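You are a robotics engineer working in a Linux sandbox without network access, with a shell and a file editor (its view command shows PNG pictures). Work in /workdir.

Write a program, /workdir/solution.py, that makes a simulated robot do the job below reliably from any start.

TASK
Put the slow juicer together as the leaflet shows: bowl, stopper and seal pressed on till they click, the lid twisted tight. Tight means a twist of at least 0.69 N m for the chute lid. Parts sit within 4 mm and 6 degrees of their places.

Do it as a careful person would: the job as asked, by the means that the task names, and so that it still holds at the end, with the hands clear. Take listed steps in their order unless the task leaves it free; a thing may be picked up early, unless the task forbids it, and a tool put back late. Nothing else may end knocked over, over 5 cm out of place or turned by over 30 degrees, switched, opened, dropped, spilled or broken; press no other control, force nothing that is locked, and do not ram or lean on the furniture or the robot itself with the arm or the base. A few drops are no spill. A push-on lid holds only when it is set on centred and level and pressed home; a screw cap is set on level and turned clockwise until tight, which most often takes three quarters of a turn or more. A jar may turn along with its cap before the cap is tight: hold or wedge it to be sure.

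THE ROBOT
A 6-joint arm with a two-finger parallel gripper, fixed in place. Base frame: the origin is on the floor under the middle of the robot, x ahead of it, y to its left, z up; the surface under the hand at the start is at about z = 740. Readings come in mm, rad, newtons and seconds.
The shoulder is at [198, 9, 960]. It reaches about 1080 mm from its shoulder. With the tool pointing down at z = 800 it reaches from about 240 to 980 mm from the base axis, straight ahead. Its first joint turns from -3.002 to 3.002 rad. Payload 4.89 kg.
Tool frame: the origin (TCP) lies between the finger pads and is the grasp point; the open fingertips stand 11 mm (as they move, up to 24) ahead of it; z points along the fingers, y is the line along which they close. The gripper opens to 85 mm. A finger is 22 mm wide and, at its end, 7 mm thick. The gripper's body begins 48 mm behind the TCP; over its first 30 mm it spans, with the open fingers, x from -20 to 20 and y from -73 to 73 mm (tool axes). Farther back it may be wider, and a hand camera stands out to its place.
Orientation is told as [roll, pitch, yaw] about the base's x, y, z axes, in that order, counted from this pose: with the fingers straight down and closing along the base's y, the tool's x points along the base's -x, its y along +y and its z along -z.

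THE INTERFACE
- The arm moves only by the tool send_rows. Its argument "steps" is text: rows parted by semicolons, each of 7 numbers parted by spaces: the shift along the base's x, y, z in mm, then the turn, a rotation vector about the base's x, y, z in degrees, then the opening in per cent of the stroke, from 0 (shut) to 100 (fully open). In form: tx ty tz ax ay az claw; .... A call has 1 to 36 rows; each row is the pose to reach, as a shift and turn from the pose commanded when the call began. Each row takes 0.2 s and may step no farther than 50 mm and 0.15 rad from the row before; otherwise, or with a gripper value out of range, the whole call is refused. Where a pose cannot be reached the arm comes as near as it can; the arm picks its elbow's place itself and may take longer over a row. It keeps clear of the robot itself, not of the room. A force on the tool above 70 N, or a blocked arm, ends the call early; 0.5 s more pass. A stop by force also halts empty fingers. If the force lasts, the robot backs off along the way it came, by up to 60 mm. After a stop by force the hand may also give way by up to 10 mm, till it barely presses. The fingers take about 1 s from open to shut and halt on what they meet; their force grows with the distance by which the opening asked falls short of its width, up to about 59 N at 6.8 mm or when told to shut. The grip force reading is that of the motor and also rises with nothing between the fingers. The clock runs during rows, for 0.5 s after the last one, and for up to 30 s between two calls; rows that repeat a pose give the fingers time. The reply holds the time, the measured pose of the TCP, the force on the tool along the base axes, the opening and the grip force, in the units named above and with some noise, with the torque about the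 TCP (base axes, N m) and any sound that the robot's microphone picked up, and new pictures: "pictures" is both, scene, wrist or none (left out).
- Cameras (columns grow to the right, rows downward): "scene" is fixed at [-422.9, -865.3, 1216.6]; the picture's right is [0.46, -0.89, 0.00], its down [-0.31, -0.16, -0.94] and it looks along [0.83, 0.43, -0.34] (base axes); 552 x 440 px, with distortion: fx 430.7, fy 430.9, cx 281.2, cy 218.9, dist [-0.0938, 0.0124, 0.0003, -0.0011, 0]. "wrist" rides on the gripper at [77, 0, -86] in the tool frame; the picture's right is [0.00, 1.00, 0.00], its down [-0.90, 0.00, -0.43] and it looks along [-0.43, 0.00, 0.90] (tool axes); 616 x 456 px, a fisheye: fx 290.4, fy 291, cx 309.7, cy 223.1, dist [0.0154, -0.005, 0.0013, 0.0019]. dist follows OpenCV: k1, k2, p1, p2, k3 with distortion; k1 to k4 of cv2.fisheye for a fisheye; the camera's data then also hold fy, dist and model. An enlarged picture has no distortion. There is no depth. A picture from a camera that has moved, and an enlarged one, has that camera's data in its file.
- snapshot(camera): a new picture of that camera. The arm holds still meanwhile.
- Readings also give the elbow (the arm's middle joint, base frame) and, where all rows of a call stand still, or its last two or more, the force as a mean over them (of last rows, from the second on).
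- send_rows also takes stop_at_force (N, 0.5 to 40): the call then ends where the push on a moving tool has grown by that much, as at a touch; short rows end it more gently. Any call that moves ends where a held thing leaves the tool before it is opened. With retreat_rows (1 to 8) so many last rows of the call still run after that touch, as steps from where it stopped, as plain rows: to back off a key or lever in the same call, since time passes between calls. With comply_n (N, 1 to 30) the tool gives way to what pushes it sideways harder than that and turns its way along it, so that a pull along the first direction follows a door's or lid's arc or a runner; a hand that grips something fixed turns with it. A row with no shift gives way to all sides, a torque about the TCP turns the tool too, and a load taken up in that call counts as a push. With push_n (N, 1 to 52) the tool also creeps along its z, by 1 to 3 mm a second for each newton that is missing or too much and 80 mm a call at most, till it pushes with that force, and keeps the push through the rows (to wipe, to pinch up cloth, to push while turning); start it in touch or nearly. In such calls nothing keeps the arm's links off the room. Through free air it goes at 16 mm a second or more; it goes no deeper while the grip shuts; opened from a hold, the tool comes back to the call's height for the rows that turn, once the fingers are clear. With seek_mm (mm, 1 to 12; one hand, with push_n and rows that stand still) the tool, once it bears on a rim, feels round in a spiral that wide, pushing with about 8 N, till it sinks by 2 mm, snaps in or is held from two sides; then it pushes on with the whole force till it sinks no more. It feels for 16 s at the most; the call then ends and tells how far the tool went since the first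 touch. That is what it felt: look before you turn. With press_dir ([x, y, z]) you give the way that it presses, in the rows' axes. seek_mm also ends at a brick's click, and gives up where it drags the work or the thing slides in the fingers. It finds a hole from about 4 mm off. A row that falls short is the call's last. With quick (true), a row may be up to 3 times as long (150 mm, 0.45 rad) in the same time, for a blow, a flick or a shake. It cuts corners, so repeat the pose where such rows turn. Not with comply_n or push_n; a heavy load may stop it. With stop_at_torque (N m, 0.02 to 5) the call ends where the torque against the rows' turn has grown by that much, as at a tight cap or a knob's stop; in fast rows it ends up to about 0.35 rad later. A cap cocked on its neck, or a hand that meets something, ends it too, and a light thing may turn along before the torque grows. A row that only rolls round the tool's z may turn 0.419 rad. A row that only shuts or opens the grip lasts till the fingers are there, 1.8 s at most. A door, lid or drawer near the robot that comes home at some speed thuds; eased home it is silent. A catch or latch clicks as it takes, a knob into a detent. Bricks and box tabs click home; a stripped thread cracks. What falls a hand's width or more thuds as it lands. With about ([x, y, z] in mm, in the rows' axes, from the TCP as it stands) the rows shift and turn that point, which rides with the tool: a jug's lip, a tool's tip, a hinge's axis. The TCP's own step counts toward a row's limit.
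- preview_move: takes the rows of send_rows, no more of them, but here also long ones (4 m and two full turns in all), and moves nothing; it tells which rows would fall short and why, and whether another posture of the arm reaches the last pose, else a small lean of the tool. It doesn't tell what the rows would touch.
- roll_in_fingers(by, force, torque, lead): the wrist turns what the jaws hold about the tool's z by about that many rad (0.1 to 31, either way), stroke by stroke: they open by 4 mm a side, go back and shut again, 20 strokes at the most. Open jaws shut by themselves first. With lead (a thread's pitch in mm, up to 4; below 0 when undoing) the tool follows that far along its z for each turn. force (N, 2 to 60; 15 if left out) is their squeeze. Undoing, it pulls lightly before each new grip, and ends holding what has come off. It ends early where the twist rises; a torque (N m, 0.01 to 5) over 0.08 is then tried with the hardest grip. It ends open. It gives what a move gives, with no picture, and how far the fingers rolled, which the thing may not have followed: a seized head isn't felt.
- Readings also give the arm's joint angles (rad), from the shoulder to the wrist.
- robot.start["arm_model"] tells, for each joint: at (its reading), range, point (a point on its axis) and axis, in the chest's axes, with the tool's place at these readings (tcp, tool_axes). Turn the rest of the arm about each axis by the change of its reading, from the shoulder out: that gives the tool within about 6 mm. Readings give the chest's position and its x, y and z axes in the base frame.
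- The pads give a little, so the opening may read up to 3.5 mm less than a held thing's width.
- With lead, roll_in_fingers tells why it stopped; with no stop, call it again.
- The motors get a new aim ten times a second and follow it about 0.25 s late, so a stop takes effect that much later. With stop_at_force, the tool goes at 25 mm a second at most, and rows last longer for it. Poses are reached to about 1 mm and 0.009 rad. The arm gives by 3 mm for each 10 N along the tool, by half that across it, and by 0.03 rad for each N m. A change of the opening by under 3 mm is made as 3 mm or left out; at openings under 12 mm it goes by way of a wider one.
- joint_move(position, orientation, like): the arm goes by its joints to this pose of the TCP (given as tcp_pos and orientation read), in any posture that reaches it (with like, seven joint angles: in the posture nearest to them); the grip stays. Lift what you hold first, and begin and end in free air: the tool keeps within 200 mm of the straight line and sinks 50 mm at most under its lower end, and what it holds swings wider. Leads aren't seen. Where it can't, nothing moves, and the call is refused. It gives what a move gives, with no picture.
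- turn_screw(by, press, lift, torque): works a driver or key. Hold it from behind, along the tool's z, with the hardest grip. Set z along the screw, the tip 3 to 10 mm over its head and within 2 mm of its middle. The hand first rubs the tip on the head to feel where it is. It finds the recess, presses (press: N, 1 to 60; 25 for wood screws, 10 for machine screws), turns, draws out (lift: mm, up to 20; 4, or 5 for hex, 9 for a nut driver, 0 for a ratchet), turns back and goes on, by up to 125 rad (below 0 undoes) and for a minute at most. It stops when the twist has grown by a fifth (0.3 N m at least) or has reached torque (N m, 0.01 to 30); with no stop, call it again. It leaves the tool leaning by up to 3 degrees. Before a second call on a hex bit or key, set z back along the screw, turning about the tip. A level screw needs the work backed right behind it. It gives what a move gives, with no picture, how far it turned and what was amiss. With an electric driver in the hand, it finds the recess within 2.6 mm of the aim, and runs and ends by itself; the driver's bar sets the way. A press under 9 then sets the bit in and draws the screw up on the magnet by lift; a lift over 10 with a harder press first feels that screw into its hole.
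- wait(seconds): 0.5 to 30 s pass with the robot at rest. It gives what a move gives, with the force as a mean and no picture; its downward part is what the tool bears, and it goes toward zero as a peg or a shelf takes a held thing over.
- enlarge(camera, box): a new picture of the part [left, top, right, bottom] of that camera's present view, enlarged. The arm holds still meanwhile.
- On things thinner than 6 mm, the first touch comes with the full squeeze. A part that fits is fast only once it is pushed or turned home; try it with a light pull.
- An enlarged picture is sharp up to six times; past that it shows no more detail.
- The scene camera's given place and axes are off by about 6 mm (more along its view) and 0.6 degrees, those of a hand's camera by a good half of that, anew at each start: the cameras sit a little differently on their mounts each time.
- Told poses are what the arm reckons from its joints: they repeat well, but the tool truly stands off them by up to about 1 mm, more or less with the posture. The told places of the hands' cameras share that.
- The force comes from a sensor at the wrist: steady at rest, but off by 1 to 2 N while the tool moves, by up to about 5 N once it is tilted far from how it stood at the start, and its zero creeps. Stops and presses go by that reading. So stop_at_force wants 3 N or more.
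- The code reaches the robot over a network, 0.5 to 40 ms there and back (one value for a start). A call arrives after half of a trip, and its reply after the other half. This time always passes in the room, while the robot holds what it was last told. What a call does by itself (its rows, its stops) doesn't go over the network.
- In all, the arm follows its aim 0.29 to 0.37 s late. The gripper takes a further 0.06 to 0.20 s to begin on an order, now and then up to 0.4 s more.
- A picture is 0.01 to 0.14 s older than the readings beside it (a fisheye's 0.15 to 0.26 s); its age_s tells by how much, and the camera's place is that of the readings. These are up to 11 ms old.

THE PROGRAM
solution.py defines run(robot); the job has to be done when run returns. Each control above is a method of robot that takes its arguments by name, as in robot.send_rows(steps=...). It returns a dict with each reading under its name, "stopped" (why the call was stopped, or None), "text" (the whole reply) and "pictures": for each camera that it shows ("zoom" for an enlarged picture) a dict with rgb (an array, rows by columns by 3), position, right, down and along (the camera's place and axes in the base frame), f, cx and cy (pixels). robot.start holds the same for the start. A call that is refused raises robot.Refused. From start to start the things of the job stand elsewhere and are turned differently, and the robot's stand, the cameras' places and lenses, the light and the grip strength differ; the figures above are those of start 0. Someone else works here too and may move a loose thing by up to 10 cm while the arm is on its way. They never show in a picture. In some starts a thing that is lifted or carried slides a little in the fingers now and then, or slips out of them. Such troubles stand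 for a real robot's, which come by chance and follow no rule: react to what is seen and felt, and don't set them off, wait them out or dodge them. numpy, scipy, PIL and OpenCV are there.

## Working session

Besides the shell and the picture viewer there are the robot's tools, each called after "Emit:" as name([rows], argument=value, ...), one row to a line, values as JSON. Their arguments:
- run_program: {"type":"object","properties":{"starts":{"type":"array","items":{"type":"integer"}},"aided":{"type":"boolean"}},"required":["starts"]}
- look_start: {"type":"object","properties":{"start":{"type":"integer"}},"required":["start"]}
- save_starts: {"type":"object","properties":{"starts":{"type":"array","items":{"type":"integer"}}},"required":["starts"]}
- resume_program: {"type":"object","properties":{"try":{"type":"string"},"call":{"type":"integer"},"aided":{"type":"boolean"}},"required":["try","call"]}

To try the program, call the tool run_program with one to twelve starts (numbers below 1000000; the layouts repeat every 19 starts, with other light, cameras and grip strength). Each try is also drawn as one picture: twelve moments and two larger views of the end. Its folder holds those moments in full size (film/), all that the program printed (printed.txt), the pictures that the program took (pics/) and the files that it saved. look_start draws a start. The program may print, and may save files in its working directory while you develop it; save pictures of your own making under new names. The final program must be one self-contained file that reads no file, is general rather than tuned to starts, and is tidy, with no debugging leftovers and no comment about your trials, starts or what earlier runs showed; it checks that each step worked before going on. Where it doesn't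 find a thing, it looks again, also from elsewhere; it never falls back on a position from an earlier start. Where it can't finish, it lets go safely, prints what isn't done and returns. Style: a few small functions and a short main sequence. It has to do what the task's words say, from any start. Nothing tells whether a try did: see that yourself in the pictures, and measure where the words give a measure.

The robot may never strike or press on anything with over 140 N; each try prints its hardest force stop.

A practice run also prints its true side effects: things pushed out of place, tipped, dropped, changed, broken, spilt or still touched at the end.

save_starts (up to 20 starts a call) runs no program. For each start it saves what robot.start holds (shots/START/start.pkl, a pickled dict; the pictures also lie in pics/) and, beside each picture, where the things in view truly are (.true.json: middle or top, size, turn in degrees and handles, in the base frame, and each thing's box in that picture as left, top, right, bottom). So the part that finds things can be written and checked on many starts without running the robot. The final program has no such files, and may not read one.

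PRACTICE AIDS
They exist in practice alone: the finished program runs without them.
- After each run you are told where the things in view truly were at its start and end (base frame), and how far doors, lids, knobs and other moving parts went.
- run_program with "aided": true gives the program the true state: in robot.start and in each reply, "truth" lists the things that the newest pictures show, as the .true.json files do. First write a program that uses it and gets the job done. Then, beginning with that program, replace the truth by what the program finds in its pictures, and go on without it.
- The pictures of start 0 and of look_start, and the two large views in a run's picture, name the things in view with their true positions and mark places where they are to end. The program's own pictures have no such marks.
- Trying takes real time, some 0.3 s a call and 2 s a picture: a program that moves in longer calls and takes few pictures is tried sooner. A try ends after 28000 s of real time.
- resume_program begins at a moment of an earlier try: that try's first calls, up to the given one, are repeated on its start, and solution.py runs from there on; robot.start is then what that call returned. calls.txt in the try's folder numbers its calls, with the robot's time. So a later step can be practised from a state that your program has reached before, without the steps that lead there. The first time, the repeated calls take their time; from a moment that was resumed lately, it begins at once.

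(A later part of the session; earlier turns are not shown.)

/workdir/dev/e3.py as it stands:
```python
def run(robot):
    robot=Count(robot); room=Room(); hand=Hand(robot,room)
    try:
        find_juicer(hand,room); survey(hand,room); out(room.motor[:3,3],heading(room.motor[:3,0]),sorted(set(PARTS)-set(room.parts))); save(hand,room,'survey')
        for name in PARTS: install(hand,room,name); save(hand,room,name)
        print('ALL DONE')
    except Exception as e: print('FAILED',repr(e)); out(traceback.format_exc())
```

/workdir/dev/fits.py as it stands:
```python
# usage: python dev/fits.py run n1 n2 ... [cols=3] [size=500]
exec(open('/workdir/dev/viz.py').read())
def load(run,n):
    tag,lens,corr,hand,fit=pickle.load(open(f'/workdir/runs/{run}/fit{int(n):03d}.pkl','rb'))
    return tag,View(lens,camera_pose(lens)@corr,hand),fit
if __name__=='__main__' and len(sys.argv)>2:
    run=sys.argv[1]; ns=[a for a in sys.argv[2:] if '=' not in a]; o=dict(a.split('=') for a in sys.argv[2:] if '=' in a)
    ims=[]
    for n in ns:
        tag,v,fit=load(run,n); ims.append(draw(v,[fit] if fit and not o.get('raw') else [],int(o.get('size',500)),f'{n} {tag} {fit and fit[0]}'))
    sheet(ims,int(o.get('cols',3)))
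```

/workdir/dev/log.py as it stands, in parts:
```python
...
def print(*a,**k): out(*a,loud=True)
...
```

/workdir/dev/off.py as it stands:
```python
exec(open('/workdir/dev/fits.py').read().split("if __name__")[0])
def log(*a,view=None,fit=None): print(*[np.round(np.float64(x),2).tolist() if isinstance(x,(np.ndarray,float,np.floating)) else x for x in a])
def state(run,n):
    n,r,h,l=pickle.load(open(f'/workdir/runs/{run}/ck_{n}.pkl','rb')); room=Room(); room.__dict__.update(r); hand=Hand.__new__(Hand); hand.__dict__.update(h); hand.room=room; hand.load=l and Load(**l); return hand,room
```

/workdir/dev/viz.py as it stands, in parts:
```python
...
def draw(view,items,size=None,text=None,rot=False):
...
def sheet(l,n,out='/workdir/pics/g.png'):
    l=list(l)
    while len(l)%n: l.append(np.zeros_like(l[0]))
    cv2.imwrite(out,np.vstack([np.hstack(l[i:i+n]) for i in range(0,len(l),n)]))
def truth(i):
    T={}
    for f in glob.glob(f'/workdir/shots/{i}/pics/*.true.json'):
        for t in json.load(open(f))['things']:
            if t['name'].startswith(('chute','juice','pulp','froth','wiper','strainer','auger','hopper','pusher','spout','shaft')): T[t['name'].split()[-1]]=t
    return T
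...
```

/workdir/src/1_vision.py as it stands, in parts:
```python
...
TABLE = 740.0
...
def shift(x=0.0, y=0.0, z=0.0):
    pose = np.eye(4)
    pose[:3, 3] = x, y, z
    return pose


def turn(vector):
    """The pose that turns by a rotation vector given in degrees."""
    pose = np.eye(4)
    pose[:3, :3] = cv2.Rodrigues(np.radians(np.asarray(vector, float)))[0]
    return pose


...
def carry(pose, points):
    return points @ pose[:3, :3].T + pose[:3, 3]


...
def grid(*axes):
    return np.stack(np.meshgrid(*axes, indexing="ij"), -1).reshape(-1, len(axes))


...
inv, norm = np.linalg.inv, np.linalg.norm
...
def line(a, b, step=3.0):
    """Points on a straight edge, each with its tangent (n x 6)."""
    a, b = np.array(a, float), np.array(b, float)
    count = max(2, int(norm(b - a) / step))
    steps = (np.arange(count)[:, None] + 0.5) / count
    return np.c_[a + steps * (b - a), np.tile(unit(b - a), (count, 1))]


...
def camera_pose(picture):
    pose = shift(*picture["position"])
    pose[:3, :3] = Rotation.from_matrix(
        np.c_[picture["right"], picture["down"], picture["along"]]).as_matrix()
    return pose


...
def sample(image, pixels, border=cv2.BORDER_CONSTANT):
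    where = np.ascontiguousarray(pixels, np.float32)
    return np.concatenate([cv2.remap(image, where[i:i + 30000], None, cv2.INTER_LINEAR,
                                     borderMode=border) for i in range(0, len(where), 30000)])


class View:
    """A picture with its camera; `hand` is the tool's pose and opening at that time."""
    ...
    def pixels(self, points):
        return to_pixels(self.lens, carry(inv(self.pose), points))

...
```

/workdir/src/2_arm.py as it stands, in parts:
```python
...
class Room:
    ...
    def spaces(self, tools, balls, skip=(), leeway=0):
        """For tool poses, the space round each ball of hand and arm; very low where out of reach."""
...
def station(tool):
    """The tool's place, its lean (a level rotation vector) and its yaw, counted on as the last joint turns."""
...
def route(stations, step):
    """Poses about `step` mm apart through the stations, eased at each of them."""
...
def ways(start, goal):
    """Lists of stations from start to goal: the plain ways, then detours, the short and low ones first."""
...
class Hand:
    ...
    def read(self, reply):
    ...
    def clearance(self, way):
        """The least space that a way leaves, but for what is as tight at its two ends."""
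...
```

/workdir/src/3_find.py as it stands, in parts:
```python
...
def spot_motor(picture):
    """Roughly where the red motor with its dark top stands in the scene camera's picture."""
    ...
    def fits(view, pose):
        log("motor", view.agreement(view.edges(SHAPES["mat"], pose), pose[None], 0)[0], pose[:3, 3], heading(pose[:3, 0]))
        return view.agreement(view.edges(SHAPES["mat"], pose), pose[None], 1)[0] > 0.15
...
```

Emit:
run_program(starts=[0,1,10,11,13,14,16,19,20,29])

```text
start 0: the program ran to its end; ended at 400 s after 112 calls; force stops 0; side effects: none; picture: runs/051_start0/film.png
truly, at the start (base frame, mm): 
truly, at the end (base frame, mm): 
DROP cup [-142, -32, 79]
cup: -
cup: there is no clear way
cup: there is no room to take the cup
cup: there is no room to take the cup
cup: the cup is not where it was
cup: the cup is not where it was
cup: there is no room to take the cup
cup: there is no room to take the cup
FAILED Mishap('the cup could not be put in')

start 1: the program ran to its end; ended at 872 s after 387 calls; force stops 1, the hardest at 70 N; side effects: none; picture: runs/051_start1/film.png
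truly, at the start (base frame, mm): 
truly, at the end (base frame, mm): juice beaker middle [467.0, -512.0, 784.0], turned 140.0 degrees; pulp cup middle [608.0, -368.0, 784.0], turned -154.0 degrees; froth sieve middle [467.0, -514.0, 819.0], turned 139.0 degrees; wiper frame middle [308.0, -618.0, 770.0], turned -150.0 degrees; strainer basket middle [423.0, -715.0, 776.0], turned 174.0 degrees; auger middle [457.0, -209.0, 770.0], turned 61.0 degrees; hopper middle [744.0, -467.0, 762.0], turned -134.0 degrees; pusher middle [581.0, -634.0, 785.0], turned 59.0 degrees; juicer bowl middle [446.0, -368.0, 771.0], turned -134.0 degrees; spout stopper middle [388.0, -429.0, 771.0], turned -172.0 degrees; shaft seal middle [423.0, -290.0, 747.0], turned 54.0 degrees; chute lid middle [918.0, -435.0, 789.0], turned 52.0 degrees; juicer motor middle [538.0, -438.0, 821.0], turned -135.0 degrees; scrap tray middle [219.0, -792.0, 752.0], turned -135.0 degrees; leaflet middle [706.0, -749.0, 873.0], turned -135.0 degrees
DROP bowl [-161, -20, 224]
bowl: -
DROP stopper [-219, -98, 45]
stopper: -
stopper: the stopper does not sit in its place
stopper: there is no room to take the stopper
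stopper: the stopper is not where it was
stopper: the stopper is not where it was
stopper: the stopper is not where it was
stopper: the stopper is not where it was
stopper: the stopper is not where it was
FAILED Mishap('the stopper could not be put in')

start 10: the program ran to its end; ended at 397 s after 99 calls; force stops 0; side effects: none; picture: runs/051_start10/film.png
truly, at the start (base frame, mm): 
truly, at the end (base frame, mm): 
DROP cup [-151, -38, 55]
cup: -
cup: the hopper has shifted in the fingers
DROP hopper [-80, 130, 40]
cup: there is no room to take the cup
cup: there is no room to take the cup
cup: there is no room to take the cup
cup: there is no room to take the cup
cup: there is no room to take the cup
cup: there is no room to take the cup
FAILED Mishap('the cup could not be put in')

start 11: the program ran to its end; ended at 1252 s after 557 calls; force stops 0; side effects: none; picture: runs/051_start11/film.png
truly, at the start (base frame, mm): 
truly, at the end (base frame, mm): juice beaker middle [467.0, -439.0, 784.0], turned -5.0 degrees; pulp cup middle [608.0, -296.0, 784.0], turned 120.0 degrees; froth sieve middle [466.0, -439.0, 819.0], turned 143.0 degrees; wiper frame middle [538.0, -368.0, 892.0], turned -111.0 degrees; strainer basket middle [538.0, -369.0, 899.0], turned 169.0 degrees; auger middle [538.0, -368.0, 906.0], turned -135.0 degrees; hopper middle [538.0, -369.0, 1005.0], turned -102.0 degrees; pusher middle [538.0, -368.0, 994.0], turned 170.0 degrees; juicer bowl middle [537.0, -368.0, 881.0], turned -135.0 degrees; spout stopper middle [477.0, -428.0, 881.0], turned 24.0 degrees; chute lid middle [538.0, -368.0, 946.0], turned -49.0 degrees; juicer motor middle [538.0, -368.0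, 821.0], turned -135.0 degrees; leaflet middle [706.0, -678.0, 873.0], turned -135.0 degrees
DROP beaker [133, -105, 47]
beaker: -
DROP bowl [-185, 31, 137]
bowl: -
stopper: the stopper has left the fingers
stopper: the stopper has left the fingers
stopper: there is no room to take the stopper
lid: the lid has left the fingers
hopper: the hopper has left the fingers
ALL DONE

start 13: the program ran to its end; ended at 768 s after 184 calls; force stops 0; side effects: sj cup on the floor; picture: runs/051_start13/film.png
truly, at the start (base frame, mm): 
truly, at the end (base frame, mm): 
DROP cup [-168, -134, 86]
cup: -
cup: the auger is not where it was
cup: there is no room to take the cup
cup: there is no room to take the cup
cup: there is no room to take the cup
cup: there is no room to take the cup
cup: there is no room to take the cup
cup: there is no room to take the cup
FAILED Mishap('the cup could not be put in')

start 14: the program ran to its end; ended at 1260 s after 479 calls; force stops 0; side effects: none; picture: runs/051_start14/film.png
truly, at the start (base frame, mm): 
truly, at the end (base frame, mm): juice beaker middle [396.0, -581.0, 784.0], turned -25.0 degrees; froth sieve middle [395.0, -581.0, 819.0], turned 127.0 degrees; wiper frame middle [466.0, -510.0, 892.0], turned -33.0 degrees; strainer basket middle [467.0, -510.0, 899.0], turned 46.0 degrees; auger middle [467.0, -509.0, 906.0], turned -135.0 degrees; hopper middle [560.0, -649.0, 774.0], turned -2.0 degrees; pusher middle [229.0, -792.0, 785.0], turned -135.0 degrees; juicer bowl middle [466.0, -510.0, 881.0], turned -135.0 degrees; spout stopper middle [406.0, -569.0, 881.0], turned 150.0 degrees; chute lid middle [809.0, -377.0, 785.0], turned 180.0 degrees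; juicer motor middle [467.0, -509.0, 821.0], turned -135.0 degrees
DROP stopper [7, -142, 58]
stopper: -
DROP auger [-62, -134, 51]
auger: -
DROP lid [-60, 70, 235]
lid: -
lid: the lid is not where it was
lid: the lid is not where it was
lid: the lid is not where it was
lid: the lid is not where it was
lid: the lid is not where it was
lid: the lid is not where it was
lid: the lid is not where it was
FAILED Mishap('the lid could not be put in')

start 16: the program ran to its end; ended at 793 s after 268 calls; force stops 0; side effects: none; picture: runs/051_start16/film.png
truly, at the start (base frame, mm): 
truly, at the end (base frame, mm): 
bowl: there is no clear way
bowl: there is no clear way
bowl: there is no clear way
bowl: there is no clear way
bowl: there is no clear way
bowl: there is no clear way
bowl: there is no clear way
bowl: there is no clear way
FAILED Mishap('the bowl could not be put in')

start 19: the program ran to its end; ended at 1910 s after 1052 calls; force stops 0; side effects: none; picture: runs/051_start19/film.png
truly, at the start (base frame, mm): 
truly, at the end (base frame, mm): 
cup: the fingers met something at the cup
DROP beaker [125, -19, 43]
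beaker: -
DROP sieve [104, -57, 115]
sieve: -
sieve: the sieve does not stand up
sieve: the sieve has left the fingers
sieve: the sieve does not stand up
sieve: the sieve does not stand up
sieve: the sieve does not stand up
sieve: the sieve does not stand up
sieve: the sieve does not stand up
FAILED Mishap('the sieve could not be put in')

start 20: the program ran to its end; ended at 1664 s after 748 calls; force stops 0; side effects: none; picture: runs/051_start20/film.png
truly, at the start (base frame, mm): 
truly, at the end (base frame, mm): juice beaker middle [465.0, -511.0, 784.0], turned -171.0 degrees; pulp cup middle [607.0, -368.0, 784.0], turned -155.0 degrees; froth sieve middle [466.0, -511.0, 819.0], turned 104.0 degrees; wiper frame middle [537.0, -440.0, 892.0], turned -123.0 degrees; strainer basket middle [538.0, -439.0, 899.0], turned -161.0 degrees; auger middle [537.0, -439.0, 906.0], turned 45.0 degrees; hopper middle [686.0, -219.0, 762.0], turned -154.0 degrees; pusher middle [581.0, -634.0, 785.0], turned 59.0 degrees; juicer bowl middle [537.0, -439.0, 881.0], turned -135.0 degrees; spout stopper middle [478.0, -499.0, 881.0], turned -173.0 degrees; chute lid middle [537.0, -439.0, 946.0], turned -70.0 degrees; juicer motor middle [537.0, -439.0, 821.0], turned -135.0 degrees
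DROP beaker [137, -38, 67]
beaker: -
sieve: the sieve is not where it was
DROP bowl [-9, -3, 187]
bowl: -
DROP seal [-20, -159, 116]
seal: -
DROP basket [268, 110, 33]
basket: -
DROP auger [-58, -121, 183]
auger: -
DROP hopper [-57, 73, 295]
hopper: -
hopper: there is no room to take the hopper
hopper: the hopper has shifted in the fingers
hopper: the hopper is not where it was
hopper: the hopper is not where it was
hopper: the hopper has shifted in the fingers
hopper: the hopper has shifted in the fingers
hopper: the hopper has shifted in the fingers
FAILED Mishap('the hopper could not be put in')

start 29: the program ran to its end; ended at 1496 s after 649 calls; force stops 0; side effects: none; picture: runs/051_start29/film.png
truly, at the start (base frame, mm): 
truly, at the end (base frame, mm): juice beaker middle [395.0, -509.0, 784.0], turned 149.0 degrees; pulp cup middle [537.0, -366.0, 784.0], turned -151.0 degrees; froth sieve middle [395.0, -509.0, 819.0], turned -138.0 degrees; wiper frame middle [468.0, -439.0, 892.0], turned -114.0 degrees; strainer basket middle [467.0, -439.0, 899.0], turned -41.0 degrees; auger middle [467.0, -439.0, 906.0], turned 44.0 degrees; hopper middle [466.0, -439.0, 1005.0], turned -79.0 degrees; pusher middle [467.0, -438.0, 994.0], turned 163.0 degrees; juicer bowl middle [466.0, -439.0, 881.0], turned -135.0 degrees; spout stopper middle [406.0, -498.0, 881.0], turned -90.0 degrees; chute lid middle [467.0, -439.0, 946.0], turned 28.0 degrees; juicer motor middle [467.0, -439.0, 821.0], turned -135.0 degrees; leaflet middle [635.0, -745.0, 873.0], turned -136.0 degrees
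beaker: the beaker is not where it was
DROP beaker [135, 22, 113]
beaker: -
beaker: the beaker is not where it was
DROP sieve [172, -128, 50]
sieve: -
DROP bowl [-19, 7, 183]
bowl: -
DROP stopper [6, -146, 51]
stopper: -
DROP seal [-55, -104, 193]
seal: -
DROP basket [8, 7, 204]
basket: -
DROP lid [-232, 234, 52]
lid: -
ALL DONE
```

```bash
cd /workdir; ls runs/051_start0/film | head -20; for s in 0 10 13 16; do echo "== $s"; grep -v "look#\|survey\| motor\| held " runs/051_start$s/log.txt | grep -A16 -m1 "DROP\|no clear way" | cut -c1-190; done
```

```text
00_0s.png
01_18s.png
02_42s.png
03_53s.png
04_97s.png
05_114s.png
06_159s.png
07_179s.png
08_251s.png
09_302s.png
10_366s.png
11_400s.png
== 0
  40  108.1 DROP cup [-142, -32, 79]
  42  110.8 cup: -
  42  110.8 == checkpoint mishap 42
  47  119.6 look cup seat_fits [0.18, 0.18] [-1.17, 1.65, 7.04] [469.29, -437.47, 791.23] 0.46 #5
  47  119.6 look cup table_fits [0.54, 0.52, 0.48, 0.47] [-10.54, 12.56, 65.97] [483.0, -439.39, 780.19] 177.92 #7
  47  119.6 turning cup 7.69 [40, 66.6, 0, 5] [11.49, 46.17, -16.42] [-43.76, 7.72, -100.0] 177.92 89.06 [-178.7, -5.37, -7.02]
  50  136.0 see cup 0.43 [2.54, -1.19, 0.0] 0.3 #9
  56  144.7 see cup 0.33 [-6.96, -2.24, 0.0] 0.12 #10
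  59  147.6 gripped cup 0.4 [-1.95, 0.46, 0.0] [7.56, -3.05, -21.3] 61.9 0.1 #11
  61  149.3 gauge cup 0.4 0.27 0.41 [-7.8, 0.34, -6.67] [-0.58, 18.46, -0.14] 61.9 #12
  61  149.3 tight 5.59 529 [482.4, -443.9, 803.6] [303.85, -444.09, 799.38]
  61  149.3 cup: there is no clear way
  61  149.3 == checkpoint mishap 61
  62  158.7 tight 99.0 151 [482.3, -444.1, 829.0] [569.33, -493.47, 816.55]
  71  186.2 look cup table_fits [0.05, 0.04, 0.04, 0.04] [1.23, 80.85, 23.4] [558.03, -502.74, 773.17] 89.06 #13
  71  186.2 look cup tumbled_fits [0.12, 0.12, 0.1, 0.1] [-5.01, 42.08, 12.62] [529.35, -480.15, 750.43] 109.0 #15
  73  211.7 wide cup 0.6 [481.18, -438.53, 775.0] 180.0 #17
== 10
  41  111.1 DROP cup [-151, -38, 55]
  43  113.7 cup: -
  43  113.7 == checkpoint mishap 43
  48  122.5 look cup seat_fits [0.15, 0.13] [-0.78, -0.76, 2.76] [538.73, -366.4, 786.95] 1.08 #5
  48  122.5 look cup table_fits [0.4, 0.39, 0.38, 0.38] [-8.41, 60.45, 23.4] [562.23, -379.24, 773.17] 89.06 #7
  48  122.5 look cup tumbled_fits [0.77, 0.75, 0.75, 0.71] [-5.59, 7.48, 18.85] [532.53, -364.32, 736.63] 153.85 #9
  48  122.5 turning cup inf None
  52  154.6 look hopper table_fits [0.91, 0.91, 0.89, 0.88] [-87.58, 130.68, -242.8] [621.0, -469.26, 762.0] 0.0 #11
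  52  154.6 turning hopper 15.17 [40, 3, 44.1, 8] [0.0, 0.0, -40.01] [0.0, 0.0, -40.0] 0.0 0.0 [-5.84, -4.88, 0.0]
  54  167.3 see hopper 0.89 [-0.71, 0.63, 0.0] 0.0 #13
  57  173.0 see hopper 0.81 [-0.13, 0.58, 0.0] 2.86 #14
  62  178.4 gripped hopper 0.85 [2.02, 1.03, 0.0] [0.52, 0.62, 0.64] 7.6 37.8 #15
  64  180.3 gauge hopper 0.85 0.14 0.28 [-5.23, 0.81, 14.24] [0.06, -7.81, -0.0] 5.6 #16
  64  180.3 cup: the hopper has shifted in the fingers
  64  180.3 == checkpoint mishap 64
  66  183.2 DROP hopper [-80, 130, 40]
  73  196.3 look cup seat_fits [0.13, 0.09] [-0.74, -0.44, 5.19] [538.27, -366.64, 789.39] 0.14 #17
== 13
  40  108.8 DROP cup [-168, -134, 86]
  41  110.5    ! send_rows  {'heard': 'thud'} [631.9, -294.9, 886.9]
  42  111.8    ! send_rows  {'heard': 'thud, thud, thud'} [631.9, -294.9, 886.9]
  42  111.8 cup: -
  42  111.8 == checkpoint mishap 42
  47  123.2 look cup table_fits [0.12, 0.09, 0.08, 0.08] [-108.94, -109.57, 23.4] [678.71, -317.56, 773.17] 89.06 #5
  47  123.2 look cup tumbled_fits [0.22, 0.15, 0.13, 0.12] [-38.27, -104.67, 30.7] [642.86, -345.31, 812.03] 23.37 #7
  49  150.3 wide cup 0.72 [670.36, -413.38, 775.0] 180.0 #9
  53  161.4 look cup seat_fits [0.12, 0.11] [0.77, -1.26, 5.49] [678.91, -436.6, 789.68] 1.15 #10
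  53  161.4 look cup table_fits [0.26, 0.25, 0.25, 0.25] [-18.57, 16.67, 23.4] [679.94, -410.81, 773.17] 89.06 #12
  53  161.4 look cup tumbled_fits [0.62, 0.6, 0.6, 0.59] [-4.11, -4.24, 7.03] [682.54, -445.46, 724.42] 155.34 #14
  53  161.4 turning cup inf None
  57  192.2 look auger table_fits [0.71, 0.71, 0.69, 0.69] [-100.97, -111.03, -136.0] [601.01, -358.7, 769.6] 0.0 #16
  57  192.2 turning auger 0.64 [20, 50, 0, 12] [0.0, 0.0, -28.58] [0.0, 0.0, -20.0] 0.0 0.0 [0.04, -1.42, 0.0]
  59  213.5 see auger 0.71 [-0.15, 0.23, 0.0] 0.24 #18
  62  219.3 see auger 0.64 [-0.5, -0.15, 0.0] 0.33 #19
  65  222.4 gripped auger 0.64 [0.2, 0.25, 0.0] [-0.0, 0.0, 0.0] 56.4 38.5 #20
== 16
 103  217.7 bowl: there is no clear way
 103  217.7 == checkpoint mishap 103
 104  227.6 tight 0 521 [734.3, -286.4, 839.4] [665.76, -346.41, 829.74]
 105  232.5 tight 0 521 [734.1, -286.4, 864.3] [665.76, -346.41, 829.74]
 106  237.4 tight 0 521 [733.8, -286.2, 890.1] [665.76, -346.41, 829.74]
 107  242.2 tight 0 521 [734.5, -285.8, 914.3] [665.76, -346.41, 829.74]
 114  264.4 look bowl table_fits [0.8, 0.79, 0.79, 0.79] [-345.7, -45.11, -115.1] [785.2, -268.36, 765.55] 0.0 #26
 114  264.4 plan bowl 8.13 [-0.0, -0.0, -69.3] [0.0, -0.0, 44.98]
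 116  284.1 see bowl 0.73 [0.01, 0.18, 0.0] 0.07 #28
 120  290.8 see bowl 0.67 [-0.09, 0.6, 0.0] 0.03 #29
 123  293.9 gripped bowl 0.61 [-0.66, 0.03, 0.0] [0.0, 0.0, 0.0] 4.0 62.0 #30
 125  295.9 gauge bowl 0.61 0.61 0.6 [-0.0, 0.0, -0.0] [-0.0, 0.0, -0.0] 4.0 #31
 125  295.9 tight 0 529 [733.9, -287.1, 815.1] [610.83, -582.81, 967.93]
 125  295.9 bowl: there is no clear way
 125  295.9 == checkpoint mishap 125
 126  306.3 tight 0 521 [733.7, -286.8, 839.5] [666.13, -346.7, 829.83]
 127  311.6 tight 0 521 [734.2, -286.9, 864.2] [666.13, -346.7, 829.83]
```

```bash
cd /workdir && cat > dev/mf.py <<'E'
# usage: python dev/mf.py run:n run:n ... [cols=] [size=] [raw=1]; n may be a film index like f11
exec(open('/workdir/dev/fits.py').read().split("if __name__")[0])
o=dict(a.split('=') for a in sys.argv[1:] if '=' in a); S=int(o.get('size',400)); ims=[]; run=None
for a in sys.argv[1:]:
    if '=' in a: continue
    if ':' in a: run,a=a.split(':'); run=run.replace('_','_start')
    if a[0]=='f':
        im=cv2.imread(sorted(glob.glob(f'/workdir/runs/{run}/film/*.png'))[int(a[1:])]); h,w=im.shape[:2]; im=cv2.resize(im[:,(w-h)//2:(w+h)//2],(S,S),interpolation=cv2.INTER_AREA); ims.append(im); continue
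    tag,v,fit=load(run,a); ims.append(draw(v,[fit] if fit and not o.get('raw') else [],S,f'{run} {a} {tag} {fit and fit[0]}'))
sheet(ims,int(o.get('cols',3)))
E
python dev/mf.py 051_0:7 8 10 051_10:9 10 051_13:14 size=400
```

```text
(no output)
```

View /workdir/pics/g.png

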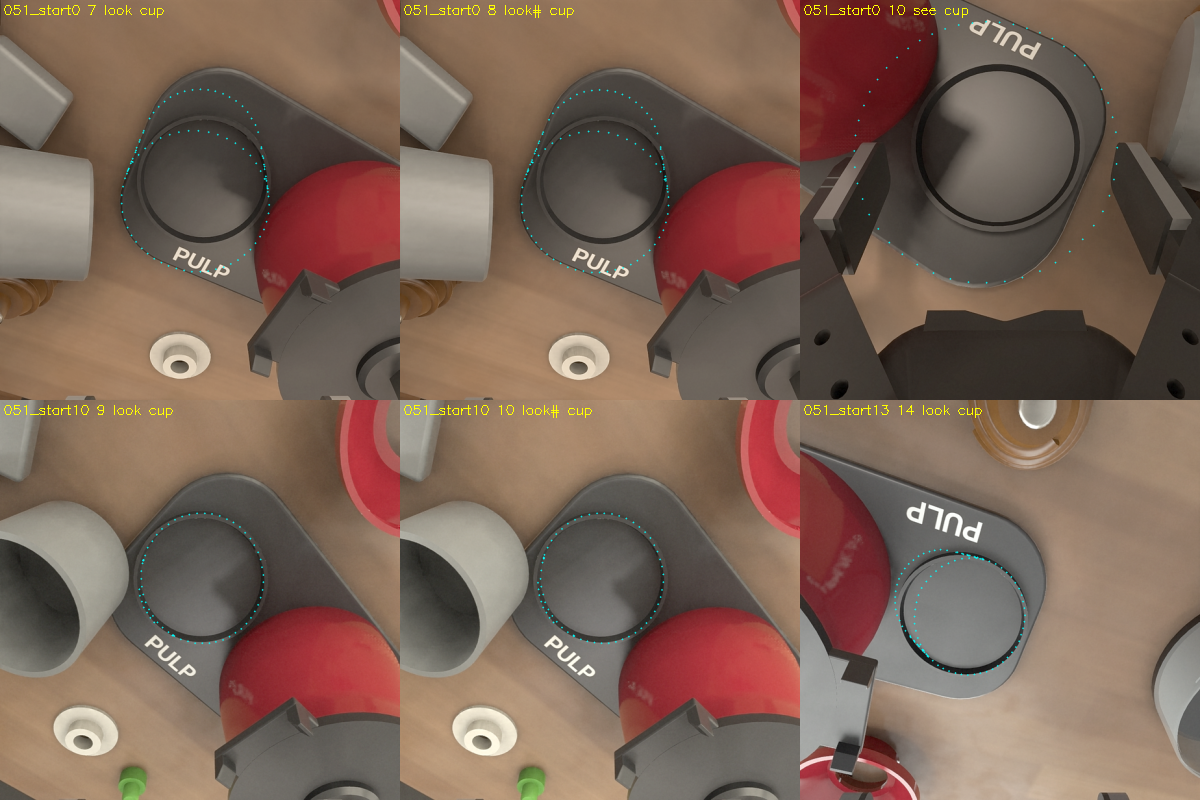

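```bash
cd /workdir && F='look#\|survey\| motor\| held \|checkpoint\|push \|see '; grep -v "$F" runs/051_start1/log.txt | grep -A36 -m1 "DROP" | cut -c1-170; echo; grep -v "$F" runs/051_start16/log.txt | grep -B5 -m1 "no clear" | cut -c1-170; grep "motor" runs/051_start16/log.txt
```

```text
 111  229.0 DROP bowl [-161, -20, 224]
 112  230.6    ! send_rows  {'heard': 'thud'} [678.1, -275.9, 1014.1]
 113  231.9 bowl: -
 114  235.0 tight 25.2 206 [678.0, -275.6, 1058.8] [566.93, -229.99, 914.83]
 118  245.1 look bowl table_fits [0.13, 0.09, 0.09, 0.09] [-188.27, 8.0, -114.89] [675.39, -311.25, 765.75] 1.49 #26
 118  245.1 look bowl tumbled_fits [0.65, 0.32, 0.3, 0.22] [-204.94, 19.22, -115.11] [695.61, -306.95, 765.54] 0.14 #28
 118  245.1 plan bowl 6.4 [0.07, 0.12, -75.97] [-0.0, 0.0, -120.05]
 128  290.9 gripped bowl 0.63 [0.48, 0.98, 0.0] [-0.0, 0.0, 0.0] 3.5 45.1 #32
 130  293.0 gauge bowl 0.63 0.63 0.62 [0.0, -0.0, 0.0] [0.0, -0.0, -0.0] 3.5 #33
 132  299.5 gauge bowl 0.63 0.63 0.72 [0.0, 0.0, 0.0] [0.0, 0.0, 0.0] 3.5 #34
 135  307.0 lowered [-0.38, 0.8, 1.8] [0.9, -0.5, -1.3] True
 141  316.9 look bowl seat_fits [0.75, 0.75, 0.56, 0.39] [0.21, 0.54, 1.2] [537.16, -438.55, 881.85] 0.17 #35
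 149  334.3    ! send_rows  {'heard': 'snap'} [537.2, -437.7, 883.6]
 155  343.6 look bowl seat_fits [0.77, 0.74, 0.53, 0.39] [0.2, 0.62, 0.45] [537.31, -438.74, 881.1] 0.24 #37
 155  343.6 turning stopper 13.04 [16.8, 21.8, 0, 8] [3.88, -44.83, -175.05] [-28.92, -34.47, -40.0] 180.0 90.0 [170.24, 136.91, -3.07]
 163  360.5 gripped stopper 0.5 [0.08, -0.11, 0.0] [0.0, 0.0, -0.0] 20.9 46.9 #41
 165  362.3 gauge stopper 0.5 0.5 0.5 [0.0, 0.0, -0.0] [-0.0, 0.0, 0.0] 20.9 #42
 168  372.7 gauge stopper 0.5 0.49 0.68 [-1.14, -0.31, 1.73] [-0.46, -0.32, -0.24] 20.9 #43
 171  377.0 lowered [0.98, 0.67, 0.36] [0.6, -0.7, 0.6] True
 177  387.5 look stopper table_fits [0.85, 0.85, 0.84, 0.81] [-303.62, -102.79, -115.67] [629.98, -219.67, 750.93] 90.0 #44
 177  387.5 turning stopper 5.97 [16.8, 21.8, 0, 8] [28.89, 34.5, -39.95] [-28.93, -34.47, -40.0] 90.0 0.0 [-0.93, 0.7, 3.07]
 193  413.5 gripped stopper 0.74 [0.23, 0.35, 0.0] [-0.31, 0.33, -0.85] 20.3 48.1 #48
 195  415.2 gauge stopper 0.74 0.74 0.78 [0.0, -0.0, 0.0] [-0.0, -0.0, 0.0] 20.3 #49
 196  419.6 DROP stopper [-219, -98, 45]
 198  422.5 stopper: -
 203  431.2 look stopper table_fits [0.86, 0.86, 0.83, 0.83] [-309.09, -47.2, -98.6] [662.4, -246.16, 754.0] 180.0 #50
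 203  431.2 turning stopper 13.02 [16.8, 21.8, 0, 8] [28.93, 34.47, -40.0] [-28.92, -34.47, -40.0] 180.0 90.0 [-5.09, -1.12, -3.07]
 214  452.4 gripped stopper 0.71 [0.29, 0.36, 0.0] [-0.27, 0.11, -1.57] 20.9 46.6 #54
 216  454.2 gauge stopper 0.71 0.71 0.64 [-0.0, 0.0, 0.0] [0.0, 0.0, -0.0] 20.9 #55
 218  461.2 gauge stopper 0.71 0.7 0.68 [-0.29, -0.09, 0.52] [-0.16, -0.07, -0.08] 20.9 #56
 223  467.5 lowered [0.52, 0.97, -0.16] [0.4, -1.4, 1.2] True
 229  478.0 look stopper table_fits [0.84, 0.84, 0.8, 0.8] [-303.38, -63.4, -115.67] [657.48, -247.91, 750.93] 90.0 #57
 229  478.0 turning stopper 6.45 [16.8, 21.8, 0, 8] [29.5, 33.98, -40.97] [-28.93, -34.47, -40.0] 90.0 0.0 [-0.17, 0.63, 3.07]
 240  499.1 gripped stopper 0.79 [0.24, 0.03, 0.0] [-0.23, 0.25, -0.59] 20.9 47.6 #61
 242  500.9 gauge stopper 0.79 0.79 0.77 [-0.0, 0.0, 0.0] [-0.0, 0.0, 0.0] 20.9 #62
 244  507.9 gauge stopper 0.79 0.79 0.84 [-0.0, 0.0, 0.0] [0.0, 0.0, 0.0] 20.9 #63
 246  511.0 lowered [0.18, -0.41, -0.74] [0.7, -0.3, 0.2] True

  93  198.9 look sieve seat_fits [0.85, 0.35, 0.35, 0.29] [0.74, -1.2, -0.48] [499.79, -615.53, 818.52] 0.52 #20
  93  198.9 plan bowl 8.37 [-0.0, -0.0, -69.8] [0.0, -0.0, 44.98]
 101  215.7 gripped bowl 0.67 [-0.59, -0.02, 0.0] [0.0, -0.0, 0.0] 4.0 62.6 #24
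 103  217.7 gauge bowl 0.67 0.67 0.66 [-0.0, -0.0, 0.0] [0.0, 0.0, -0.0] 4.0 #25
 103  217.7 tight 0 529 [734.4, -286.5, 814.5] [610.66, -583.1, 967.84]
 103  217.7 bowl: there is no clear way
   2    4.7 motor1 0.64 #0
   2    4.7 motor 0.69 [571.0, -542.0, 740.0] -135.0
```

```bash
cd /workdir && F='look#\|survey\| motor\| held \|checkpoint\|push \|see '; grep -v "$F" runs/051_start1/log.txt | grep -A22 "^ 246" | cut -c1-190; sed -i "s/hand.load=l and Load(\*\*l)/hand.load=l and Load(**{**l,'view':l.get('view') and View(*l['view'])})/" dev/off.py; cat > dev/t7.py <<'E'
exec(open('/workdir/dev/off.py').read())
hand,room=state('051_start16',103)
goal=hand.pose.copy(); goal[:3,3]=[610.66, -583.1, 967.84]
way=ways(station(hand.pose),station(goal))[40]
poses, balls = np.array([hand.pose, *route(way, 25)]), hand.balls()
away = np.array([norm(poses[:, :2, 3] - end[:2], axis=1) for end in (way[0], way[-1])])
lowest = (poses[:, 2, :3] @ balls[:, :3].T - balls[:, 3]).min(axis=1) + poses[:, 2, 3] - TABLE
log(lowest.round(),away.min(0).round(),carry(inv(room.motor), poses[:, :3, 3])[:, 1].round(),hand.clearance(way))
log(hand.room.spaces(poses, balls, leeway=7).min(axis=1).round())
E
python dev/t7.py
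```

```text
 246  511.0 lowered [0.18, -0.41, -0.74] [0.7, -0.3, 0.2] True
 252  521.5 look stopper table_fits [0.9, 0.9, 0.83, 0.82] [-305.13, -49.36, -127.75] [657.57, -247.65, 752.84] 2.21 #64
 252  521.5 plan stopper 4.59 [0.89, -2.03, -29.99] [-0.0, 0.0, -135.05]
 261  540.2 gripped stopper 0.66 [0.53, 0.43, 0.0] [1.2, -0.95, -0.99] 20.9 47.4 #68
 263  541.9 gauge stopper 0.66 0.66 0.65 [-0.0, 0.0, -0.0] [-0.0, -0.0, -0.0] 20.9 #69
 266  551.8 gauge stopper 0.66 0.64 0.56 [0.42, -0.06, -0.37] [0.09, 0.5, 0.0] 21.5 #70
 270  557.1    ! send_rows stopped in row 7: the force on the tool changed by as much as was aske {'heard': 'pop'} [477.0, -497.0, 918.2]
 270  557.1 lowered [-0.07, -0.07, 11.1] [0.6, -0.6, -0.3] True
 271  574.9    ! send_rows  {'the tool went since the first touch': [-1.1, 0.8, -1.5]} [476.3, -496.7, 907.2]
 272  574.9 gauge stopper 0.64 0.64 0.63 [0.0, 0.0, 0.0] [0.0, -0.0, -0.0] 21.5 #71
 272  574.9 felt [-0.16, -0.59, 0.1] [0.1, -0.8, 8.2] [-0.05, -0.03, 0.02]
 278  586.0 look stopper seat_fits [0.84, 0.84, 0.51, 0.25] [0.37, -1.95, 1.44] [475.7, -497.21, 882.03] 2.19 #72
 288  606.0    ! send_rows stopped in row 6: the force on the tool passed its limit at 70 N (the  {'heard': 'snap'} [465.7, -515.1, 890.6]
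 293  614.3 look stopper seat_fits [0.02, 0.01, -0.03, -0.04] [0.02, -1.12, 8.26] [476.16, -497.2, 888.86] 0.21 #74
 293  614.3 look stopper tumbled_fits [0.51, 0.32, 0.31, 0.29] [4.58, 2.7, -14.23] [467.26, -506.25, 863.12] 39.85 #76
 293  614.3 stopper: the stopper does not sit in its place
 298  641.9 look stopper seat_fits [0.03, 0.03, 0.02, -0.04] [-0.38, -0.61, 10.6] [476.85, -497.07, 891.2] 0.67 #78
 298  641.9 look stopper tumbled_fits [0.36, 0.32, 0.29, 0.28] [25.71, -4.07, -11.2] [461.11, -509.1, 867.73] 28.23 #80
 302  662.6 look stopper table_fits [0.17, 0.16, 0.15, 0.15] [-18.23, 33.52, -115.67] [504.17, -519.15, 750.93] 90.0 #82
 302  662.6 look stopper tumbled_fits [0.63, 0.54, 0.43, 0.4] [22.66, 53.96, -116.4] [494.11, -542.71, 741.12] 130.46 #84
 302  662.6 turning stopper inf None
 302  662.6 stopper: there is no room to take the stopper
 307  692.3 look stopper seat_fits [0.03, 0.02, 0.0, -0.03] [-0.76, -0.52, 10.46] [477.09, -496.75, 891.06] 1.17 #86
[21.0, 32.0, 45.0, 63.0, 85.0, 108.0, 130.0, 147.0, 161.0, 171.0, 171.0, 171.0, 171.0, 171.0, 171.0, 171.0, 171.0, 171.0, 171.0, 171.0, 171.0, 171.0, 171.0, 172.0, 172.0, 173.0, 174.0, 174.0, 175.0] [0.0, 0.0, 0.0, 0.0, 0.0, 0.0, 0.0, 0.0, 0.0, 0.0, 11.0, 23.0, 38.0, 56.0, 77.0, 100.0, 125.0, 148.0, 152.0, 134.0, 119.0, 107.0, 96.0, 86.0, 70.0, 48.0, 27.0, 11.0, 0.0] [-68.0, -68.0, -68.0, -68.0, -68.0, -68.0, -68.0, -68.0, -68.0, -68.0, -64.0, -60.0, -54.0, -47.0, -39.0, -30.0, -21.0, -12.0, -4.0, 3.0, 9.0, 13.0, 17.0, 22.0, 28.0, 36.0, 44.0, 50.0, 54.0] -20.04
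[-20.0, -20.0, -20.0, -20.0, -20.0, -20.0, -20.0, -20.0, -20.0, -20.0, -10.0, 1.0, 15.0, 32.0, 51.0, 73.0, 95.0, 81.0, 64.0, 47.0, 45.0, 45.0, 45.0, 45.0, 46.0, 41.0, 32.0, 27.0, 25.0]
```

```bash
cd /workdir && sed -n 264,272p runs/051_start1/calls.txt | cut -c1-260; cat > solution.py <<'E'
import numpy as np
def run(robot):
    print(robot.start['tcp_pos'],robot.start['contact_force'],robot.start['width'])
    op=(21.8-8)/85*100
    r=robot.send_rows(steps=f'0 0 -4 0 0 0 {op}')
    for i in range(20):
        r=robot.send_rows(steps=f'0 0 -1.2 0 0 0 {op};0 0 -1.2 0 0 0 {op}')
        print(r['tcp_pos'],r['contact_force'],r['ft_torque'],r.get('heard'))
        if r['contact_force'][2]>30 or r.get('heard'): break
E
```

```text
264 550.7 s send_rows
265 551.8 s send_rows
266 551.8 s enlarge
267 553.1 s send_rows
268 554.1 s send_rows
269 555.2 s send_rows
270 557.1 s send_rows
271 574.9 s send_rows
272 575.0 s enlarge
```

Emit:
resume_program(try="051_start1", call=269)

```text
start 1: the program ran to its end; ended at 560 s after 5 calls; force stops 0; side effects: sj stopper is still touched; picture: runs/052_start1/film.png
truly, at the start (base frame, mm): 
truly, at the end (base frame, mm): juice beaker middle [466.0, -511.0, 784.0], turned 138.0 degrees; pulp cup middle [607.0, -368.0, 784.0], turned -154.0 degrees; froth sieve middle [465.0, -511.0, 819.0], turned 125.0 degrees; wiper frame middle [308.0, -618.0, 770.0], turned -150.0 degrees; strainer basket middle [423.0, -715.0, 776.0], turned 174.0 degrees; auger middle [457.0, -209.0, 770.0], turned 61.0 degrees; hopper middle [744.0, -467.0, 762.0], turned -134.0 degrees; pusher middle [581.0, -634.0, 785.0], turned 59.0 degrees; juicer bowl middle [537.0, -439.0, 881.0], turned -134.0 degrees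; spout stopper middle [477.0, -498.0, 894.0], turned -171.0 degrees; shaft seal middle [423.0, -290.0, 747.0], turned 54.0 degrees; chute lid middle [918.0, -435.0, 789.0], turned 52.0 degrees; juicer motor middle [537.0, -439.0, 821.0], turned -135.0 degrees; leaflet middle [706.0, -749.0, 873.0], turned -135.0 degrees; scrap tray middle [219.0, -792.0, 752.0], turned -135.0 degrees
[477.6, -497.2, 927.0] [0.0, -0.5, 0.8] 21.5
[477.7, -497.2, 922.3] [0.5, -0.3, 0.2] [0.01, 0.06, 0.02] None
[477.3, -497.0, 921.3] [0.0, -0.4, 0.1] [0.05, 0.01, 0.04] None
[477.3, -497.1, 919.6] [0.2, -0.6, 0.6] [0.05, 0.03, 0.05] None
[477.5, -497.4, 918.7] [0.3, -0.5, 1.2] [0.01, 0.06, 0.03] pop
```

View /workdir/shots/16/pics/000_scene.png

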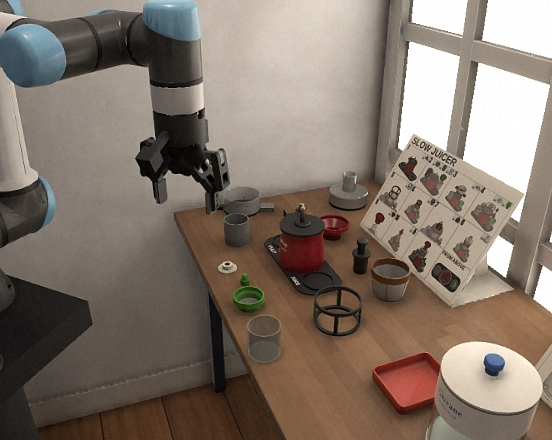

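```bash
cd /workdir && cat > solution.py <<'E'
import numpy as np
def run(robot):
    op=(21.8-8)/85*100
    def go(x,y,z,n=2,**k):
        r=robot.send_rows(steps=';'.join(f'{x*min(1,(i+1)/(n-1))} {y*min(1,(i+1)/(n-1))} {z*min(1,(i+1)/(n-1))} 0 0 0 {op}' for i in range(n)),**k)
        print(r['tcp_pos'],r['contact_force'],r.get('heard') or '',(r['stopped'] or '')[:40]); return r
    go(0,0,-4)
    for i in range(14):
        r=go(0,0,-1.7)
        if r['contact_force'][2]>20: break
        if r.get('heard'): robot.enlarge(camera='scene',box=[270,200,350,280])
    robot.enlarge(camera='scene',box=[270,200,350,280])
    go(0,0,70,5); go(40,40,0,5); r=go(0,0,-100,20,stop_at_force=5)
    for f in (12,25,40,50):
        r=robot.send_rows(steps=';'.join([f'0 0 0 0 0 0 {op}']*5),push_n=f); print(f,r['tcp_pos'],r['contact_force'],r.get('heard'))
E
```

```text
(no output)
```

Emit:
resume_program(try="051_start1", call=269)

```text
start 1: the program ran to its end; ended at 584 s after 24 calls; force stops 0; side effects: sj stopper is still touched; picture: runs/053_start1/film.png
truly, at the start (base frame, mm): 
truly, at the end (base frame, mm): juice beaker middle [466.0, -511.0, 784.0], turned 138.0 degrees; pulp cup middle [607.0, -368.0, 784.0], turned -154.0 degrees; froth sieve middle [465.0, -511.0, 819.0], turned 125.0 degrees; wiper frame middle [308.0, -618.0, 770.0], turned -150.0 degrees; strainer basket middle [423.0, -715.0, 776.0], turned 174.0 degrees; auger middle [457.0, -209.0, 770.0], turned 61.0 degrees; hopper middle [744.0, -467.0, 762.0], turned -134.0 degrees; pusher middle [581.0, -634.0, 785.0], turned 59.0 degrees; juicer bowl middle [537.0, -439.0, 881.0], turned -135.0 degrees; spout stopper middle [517.0, -458.0, 876.0], turned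 -171.0 degrees; shaft seal middle [423.0, -290.0, 747.0], turned 54.0 degrees; chute lid middle [918.0, -435.0, 789.0], turned 52.0 degrees; juicer motor middle [537.0, -439.0, 821.0], turned -135.0 degrees; leaflet middle [706.0, -749.0, 873.0], turned -135.0 degrees
[477.3, -496.9, 923.6] [0.6, -0.4, 0.4]  
[477.7, -497.1, 921.3] [0.4, -0.5, 0.2]  
[477.3, -496.9, 920.3] [0.5, -0.2, -0.1]  
[477.4, -497.2, 918.5] [0.4, -1.1, 1.7] pop 
[477.5, -497.5, 918.0] [0.4, -1.1, 3.4]  
[476.8, -496.8, 914.9] [0.1, -0.9, -0.4]  
[477.0, -496.9, 913.0] [0.5, -0.9, 0.4]  
[476.9, -496.9, 912.0] [0.3, -0.7, 0.0]  
[476.9, -497.0, 909.8] [0.0, -0.9, 0.7]  
[477.1, -497.1, 909.2] [0.6, -0.2, 3.6]  
[477.4, -497.4, 908.9] [0.3, 0.4, 6.7]  
[477.1, -497.2, 908.6] [0.6, -0.4, 8.7]  
[477.1, -497.5, 906.8] [0.6, -0.5, 8.8]  
[477.1, -497.7, 906.3] [0.1, -0.3, 10.8]  
[476.9, -497.7, 905.7] [-1.9, -2.1, 13.8]  
[477.0, -496.4, 969.4] [0.1, -0.3, 0.1]  
[517.2, -456.8, 969.6] [-0.2, -0.7, -0.3]  
[517.1, -457.1, 902.8] [0.1, -0.6, 0.9]  stopped in row 15: the force on the tool
12 [517.4, -457.6, 902.6] [0.1, 0.5, 10.9] None
25 [517.4, -457.8, 901.6] [-0.6, 1.0, 23.6] None
40 [517.4, -457.4, 901.0] [-3.6, 6.4, 38.8] snap
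50 [517.3, -457.6, 899.7] [-3.3, 6.6, 48.0] None
```

```bash
cd /workdir && sed -n 20,40p dev/viz.py; cat > dev/t8.py <<'E'
exec(open('/workdir/dev/off.py').read())
ims=[]
for i in range(19):
    st=pickle.load(open(f'shots/{i}/start.pkl','rb')); pic=st['pictures']['scene']; v=View(pic,camera_pose(pic))
    m=spot_motor(pic); hd=-90 if i in (3,) else -135
    T=truth(i)
    for k,t in T.items():
        if 'motor' in k: hd=t.get('turn',t.get('turned',hd)) if isinstance(t,dict) else hd
    M=shift(*m[:3,3])@turn(hd*Z)
    g=grid(np.arange(450,-330,-4),np.arange(-560,600,4)); pts=carry(M,np.c_[g[:,1],g[:,0],0*g[:,0]])
    im=sample(pic['rgb'],v.pixels(pts).reshape(195,290,2))[:,:,::-1].copy()
    cv2.line(im,((560-385)//4,0),((560-385)//4,195),(0,255,255)); cv2.line(im,(0,175),(290,175),(0,255,255)); cv2.putText(im,f'{i} {hd}',(3,12),0,.4,(0,255,0))
    ims.append(im)
sheet(ims,5)
E
python dev/t8.py
```

```text
        for t in json.load(open(f))['things']:
            if t['name'].startswith(('chute','juice','pulp','froth','wiper','strainer','auger','hopper','pusher','spout','shaft')): T[t['name'].split()[-1]]=t
    return T
def tune(pairs,circles,reach=1.0,its=3):
    """pairs: (view,pose,shape); circles: (r,z,x,arc). prints refined r,z"""
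    out=[]
    for r0,z0,x0,arc in circles:
        p=np.array([r0,z0,x0],float)
        for it in range(its):
            obs=[]
            for v,P,sh in pairs:
                e0=ring(r0,z0,x0,arc=arc); eye=carry(inv(P),v.pose[:3,3]); ok=sh.shows(e0[:,:3],eye)&v.shows(carry(P,e0[:,:3]))
                if ok.sum()<4: continue
                e0=e0[ok]; rad=unit((e0[:,:3]-[x0,0,0])*[1,1,0]); mk=lambda p,e0=e0,rad=rad:e0[:,:3]+rad*(p[0]-r0)+[p[2]-x0,0,p[1]-z0]
                obs.append((v,P,mk,*v.match(np.c_[mk(p),e0[:,3:]],P,reach*(1-.25*it))))
            if not obs: break
            f=lambda q:np.concatenate([((v.pixels(carry(P,mk(q)))-fd)*w).sum(1) for v,P,mk,fd,w in obs]+[(q-[r0,z0,x0])*[.3,.3,.3 if x0 else 100]])
            r=least_squares(f,p,loss='cauchy',f_scale=.2); p=r.x
        if obs:
            tr=np.concatenate([norm(w,axis=1)*v.scale(P[:3,3]) for v,P,mk,fd,w in obs])
            out.append(f"({r0},{z0})->({p[0]:.2f},{p[1]:.2f}{f',x{p[2]:.2f}' if x0 else ''}) n{len(tr)} t{tr.mean():.2f} e{np.median(abs(r.fun)):.2f}")
```

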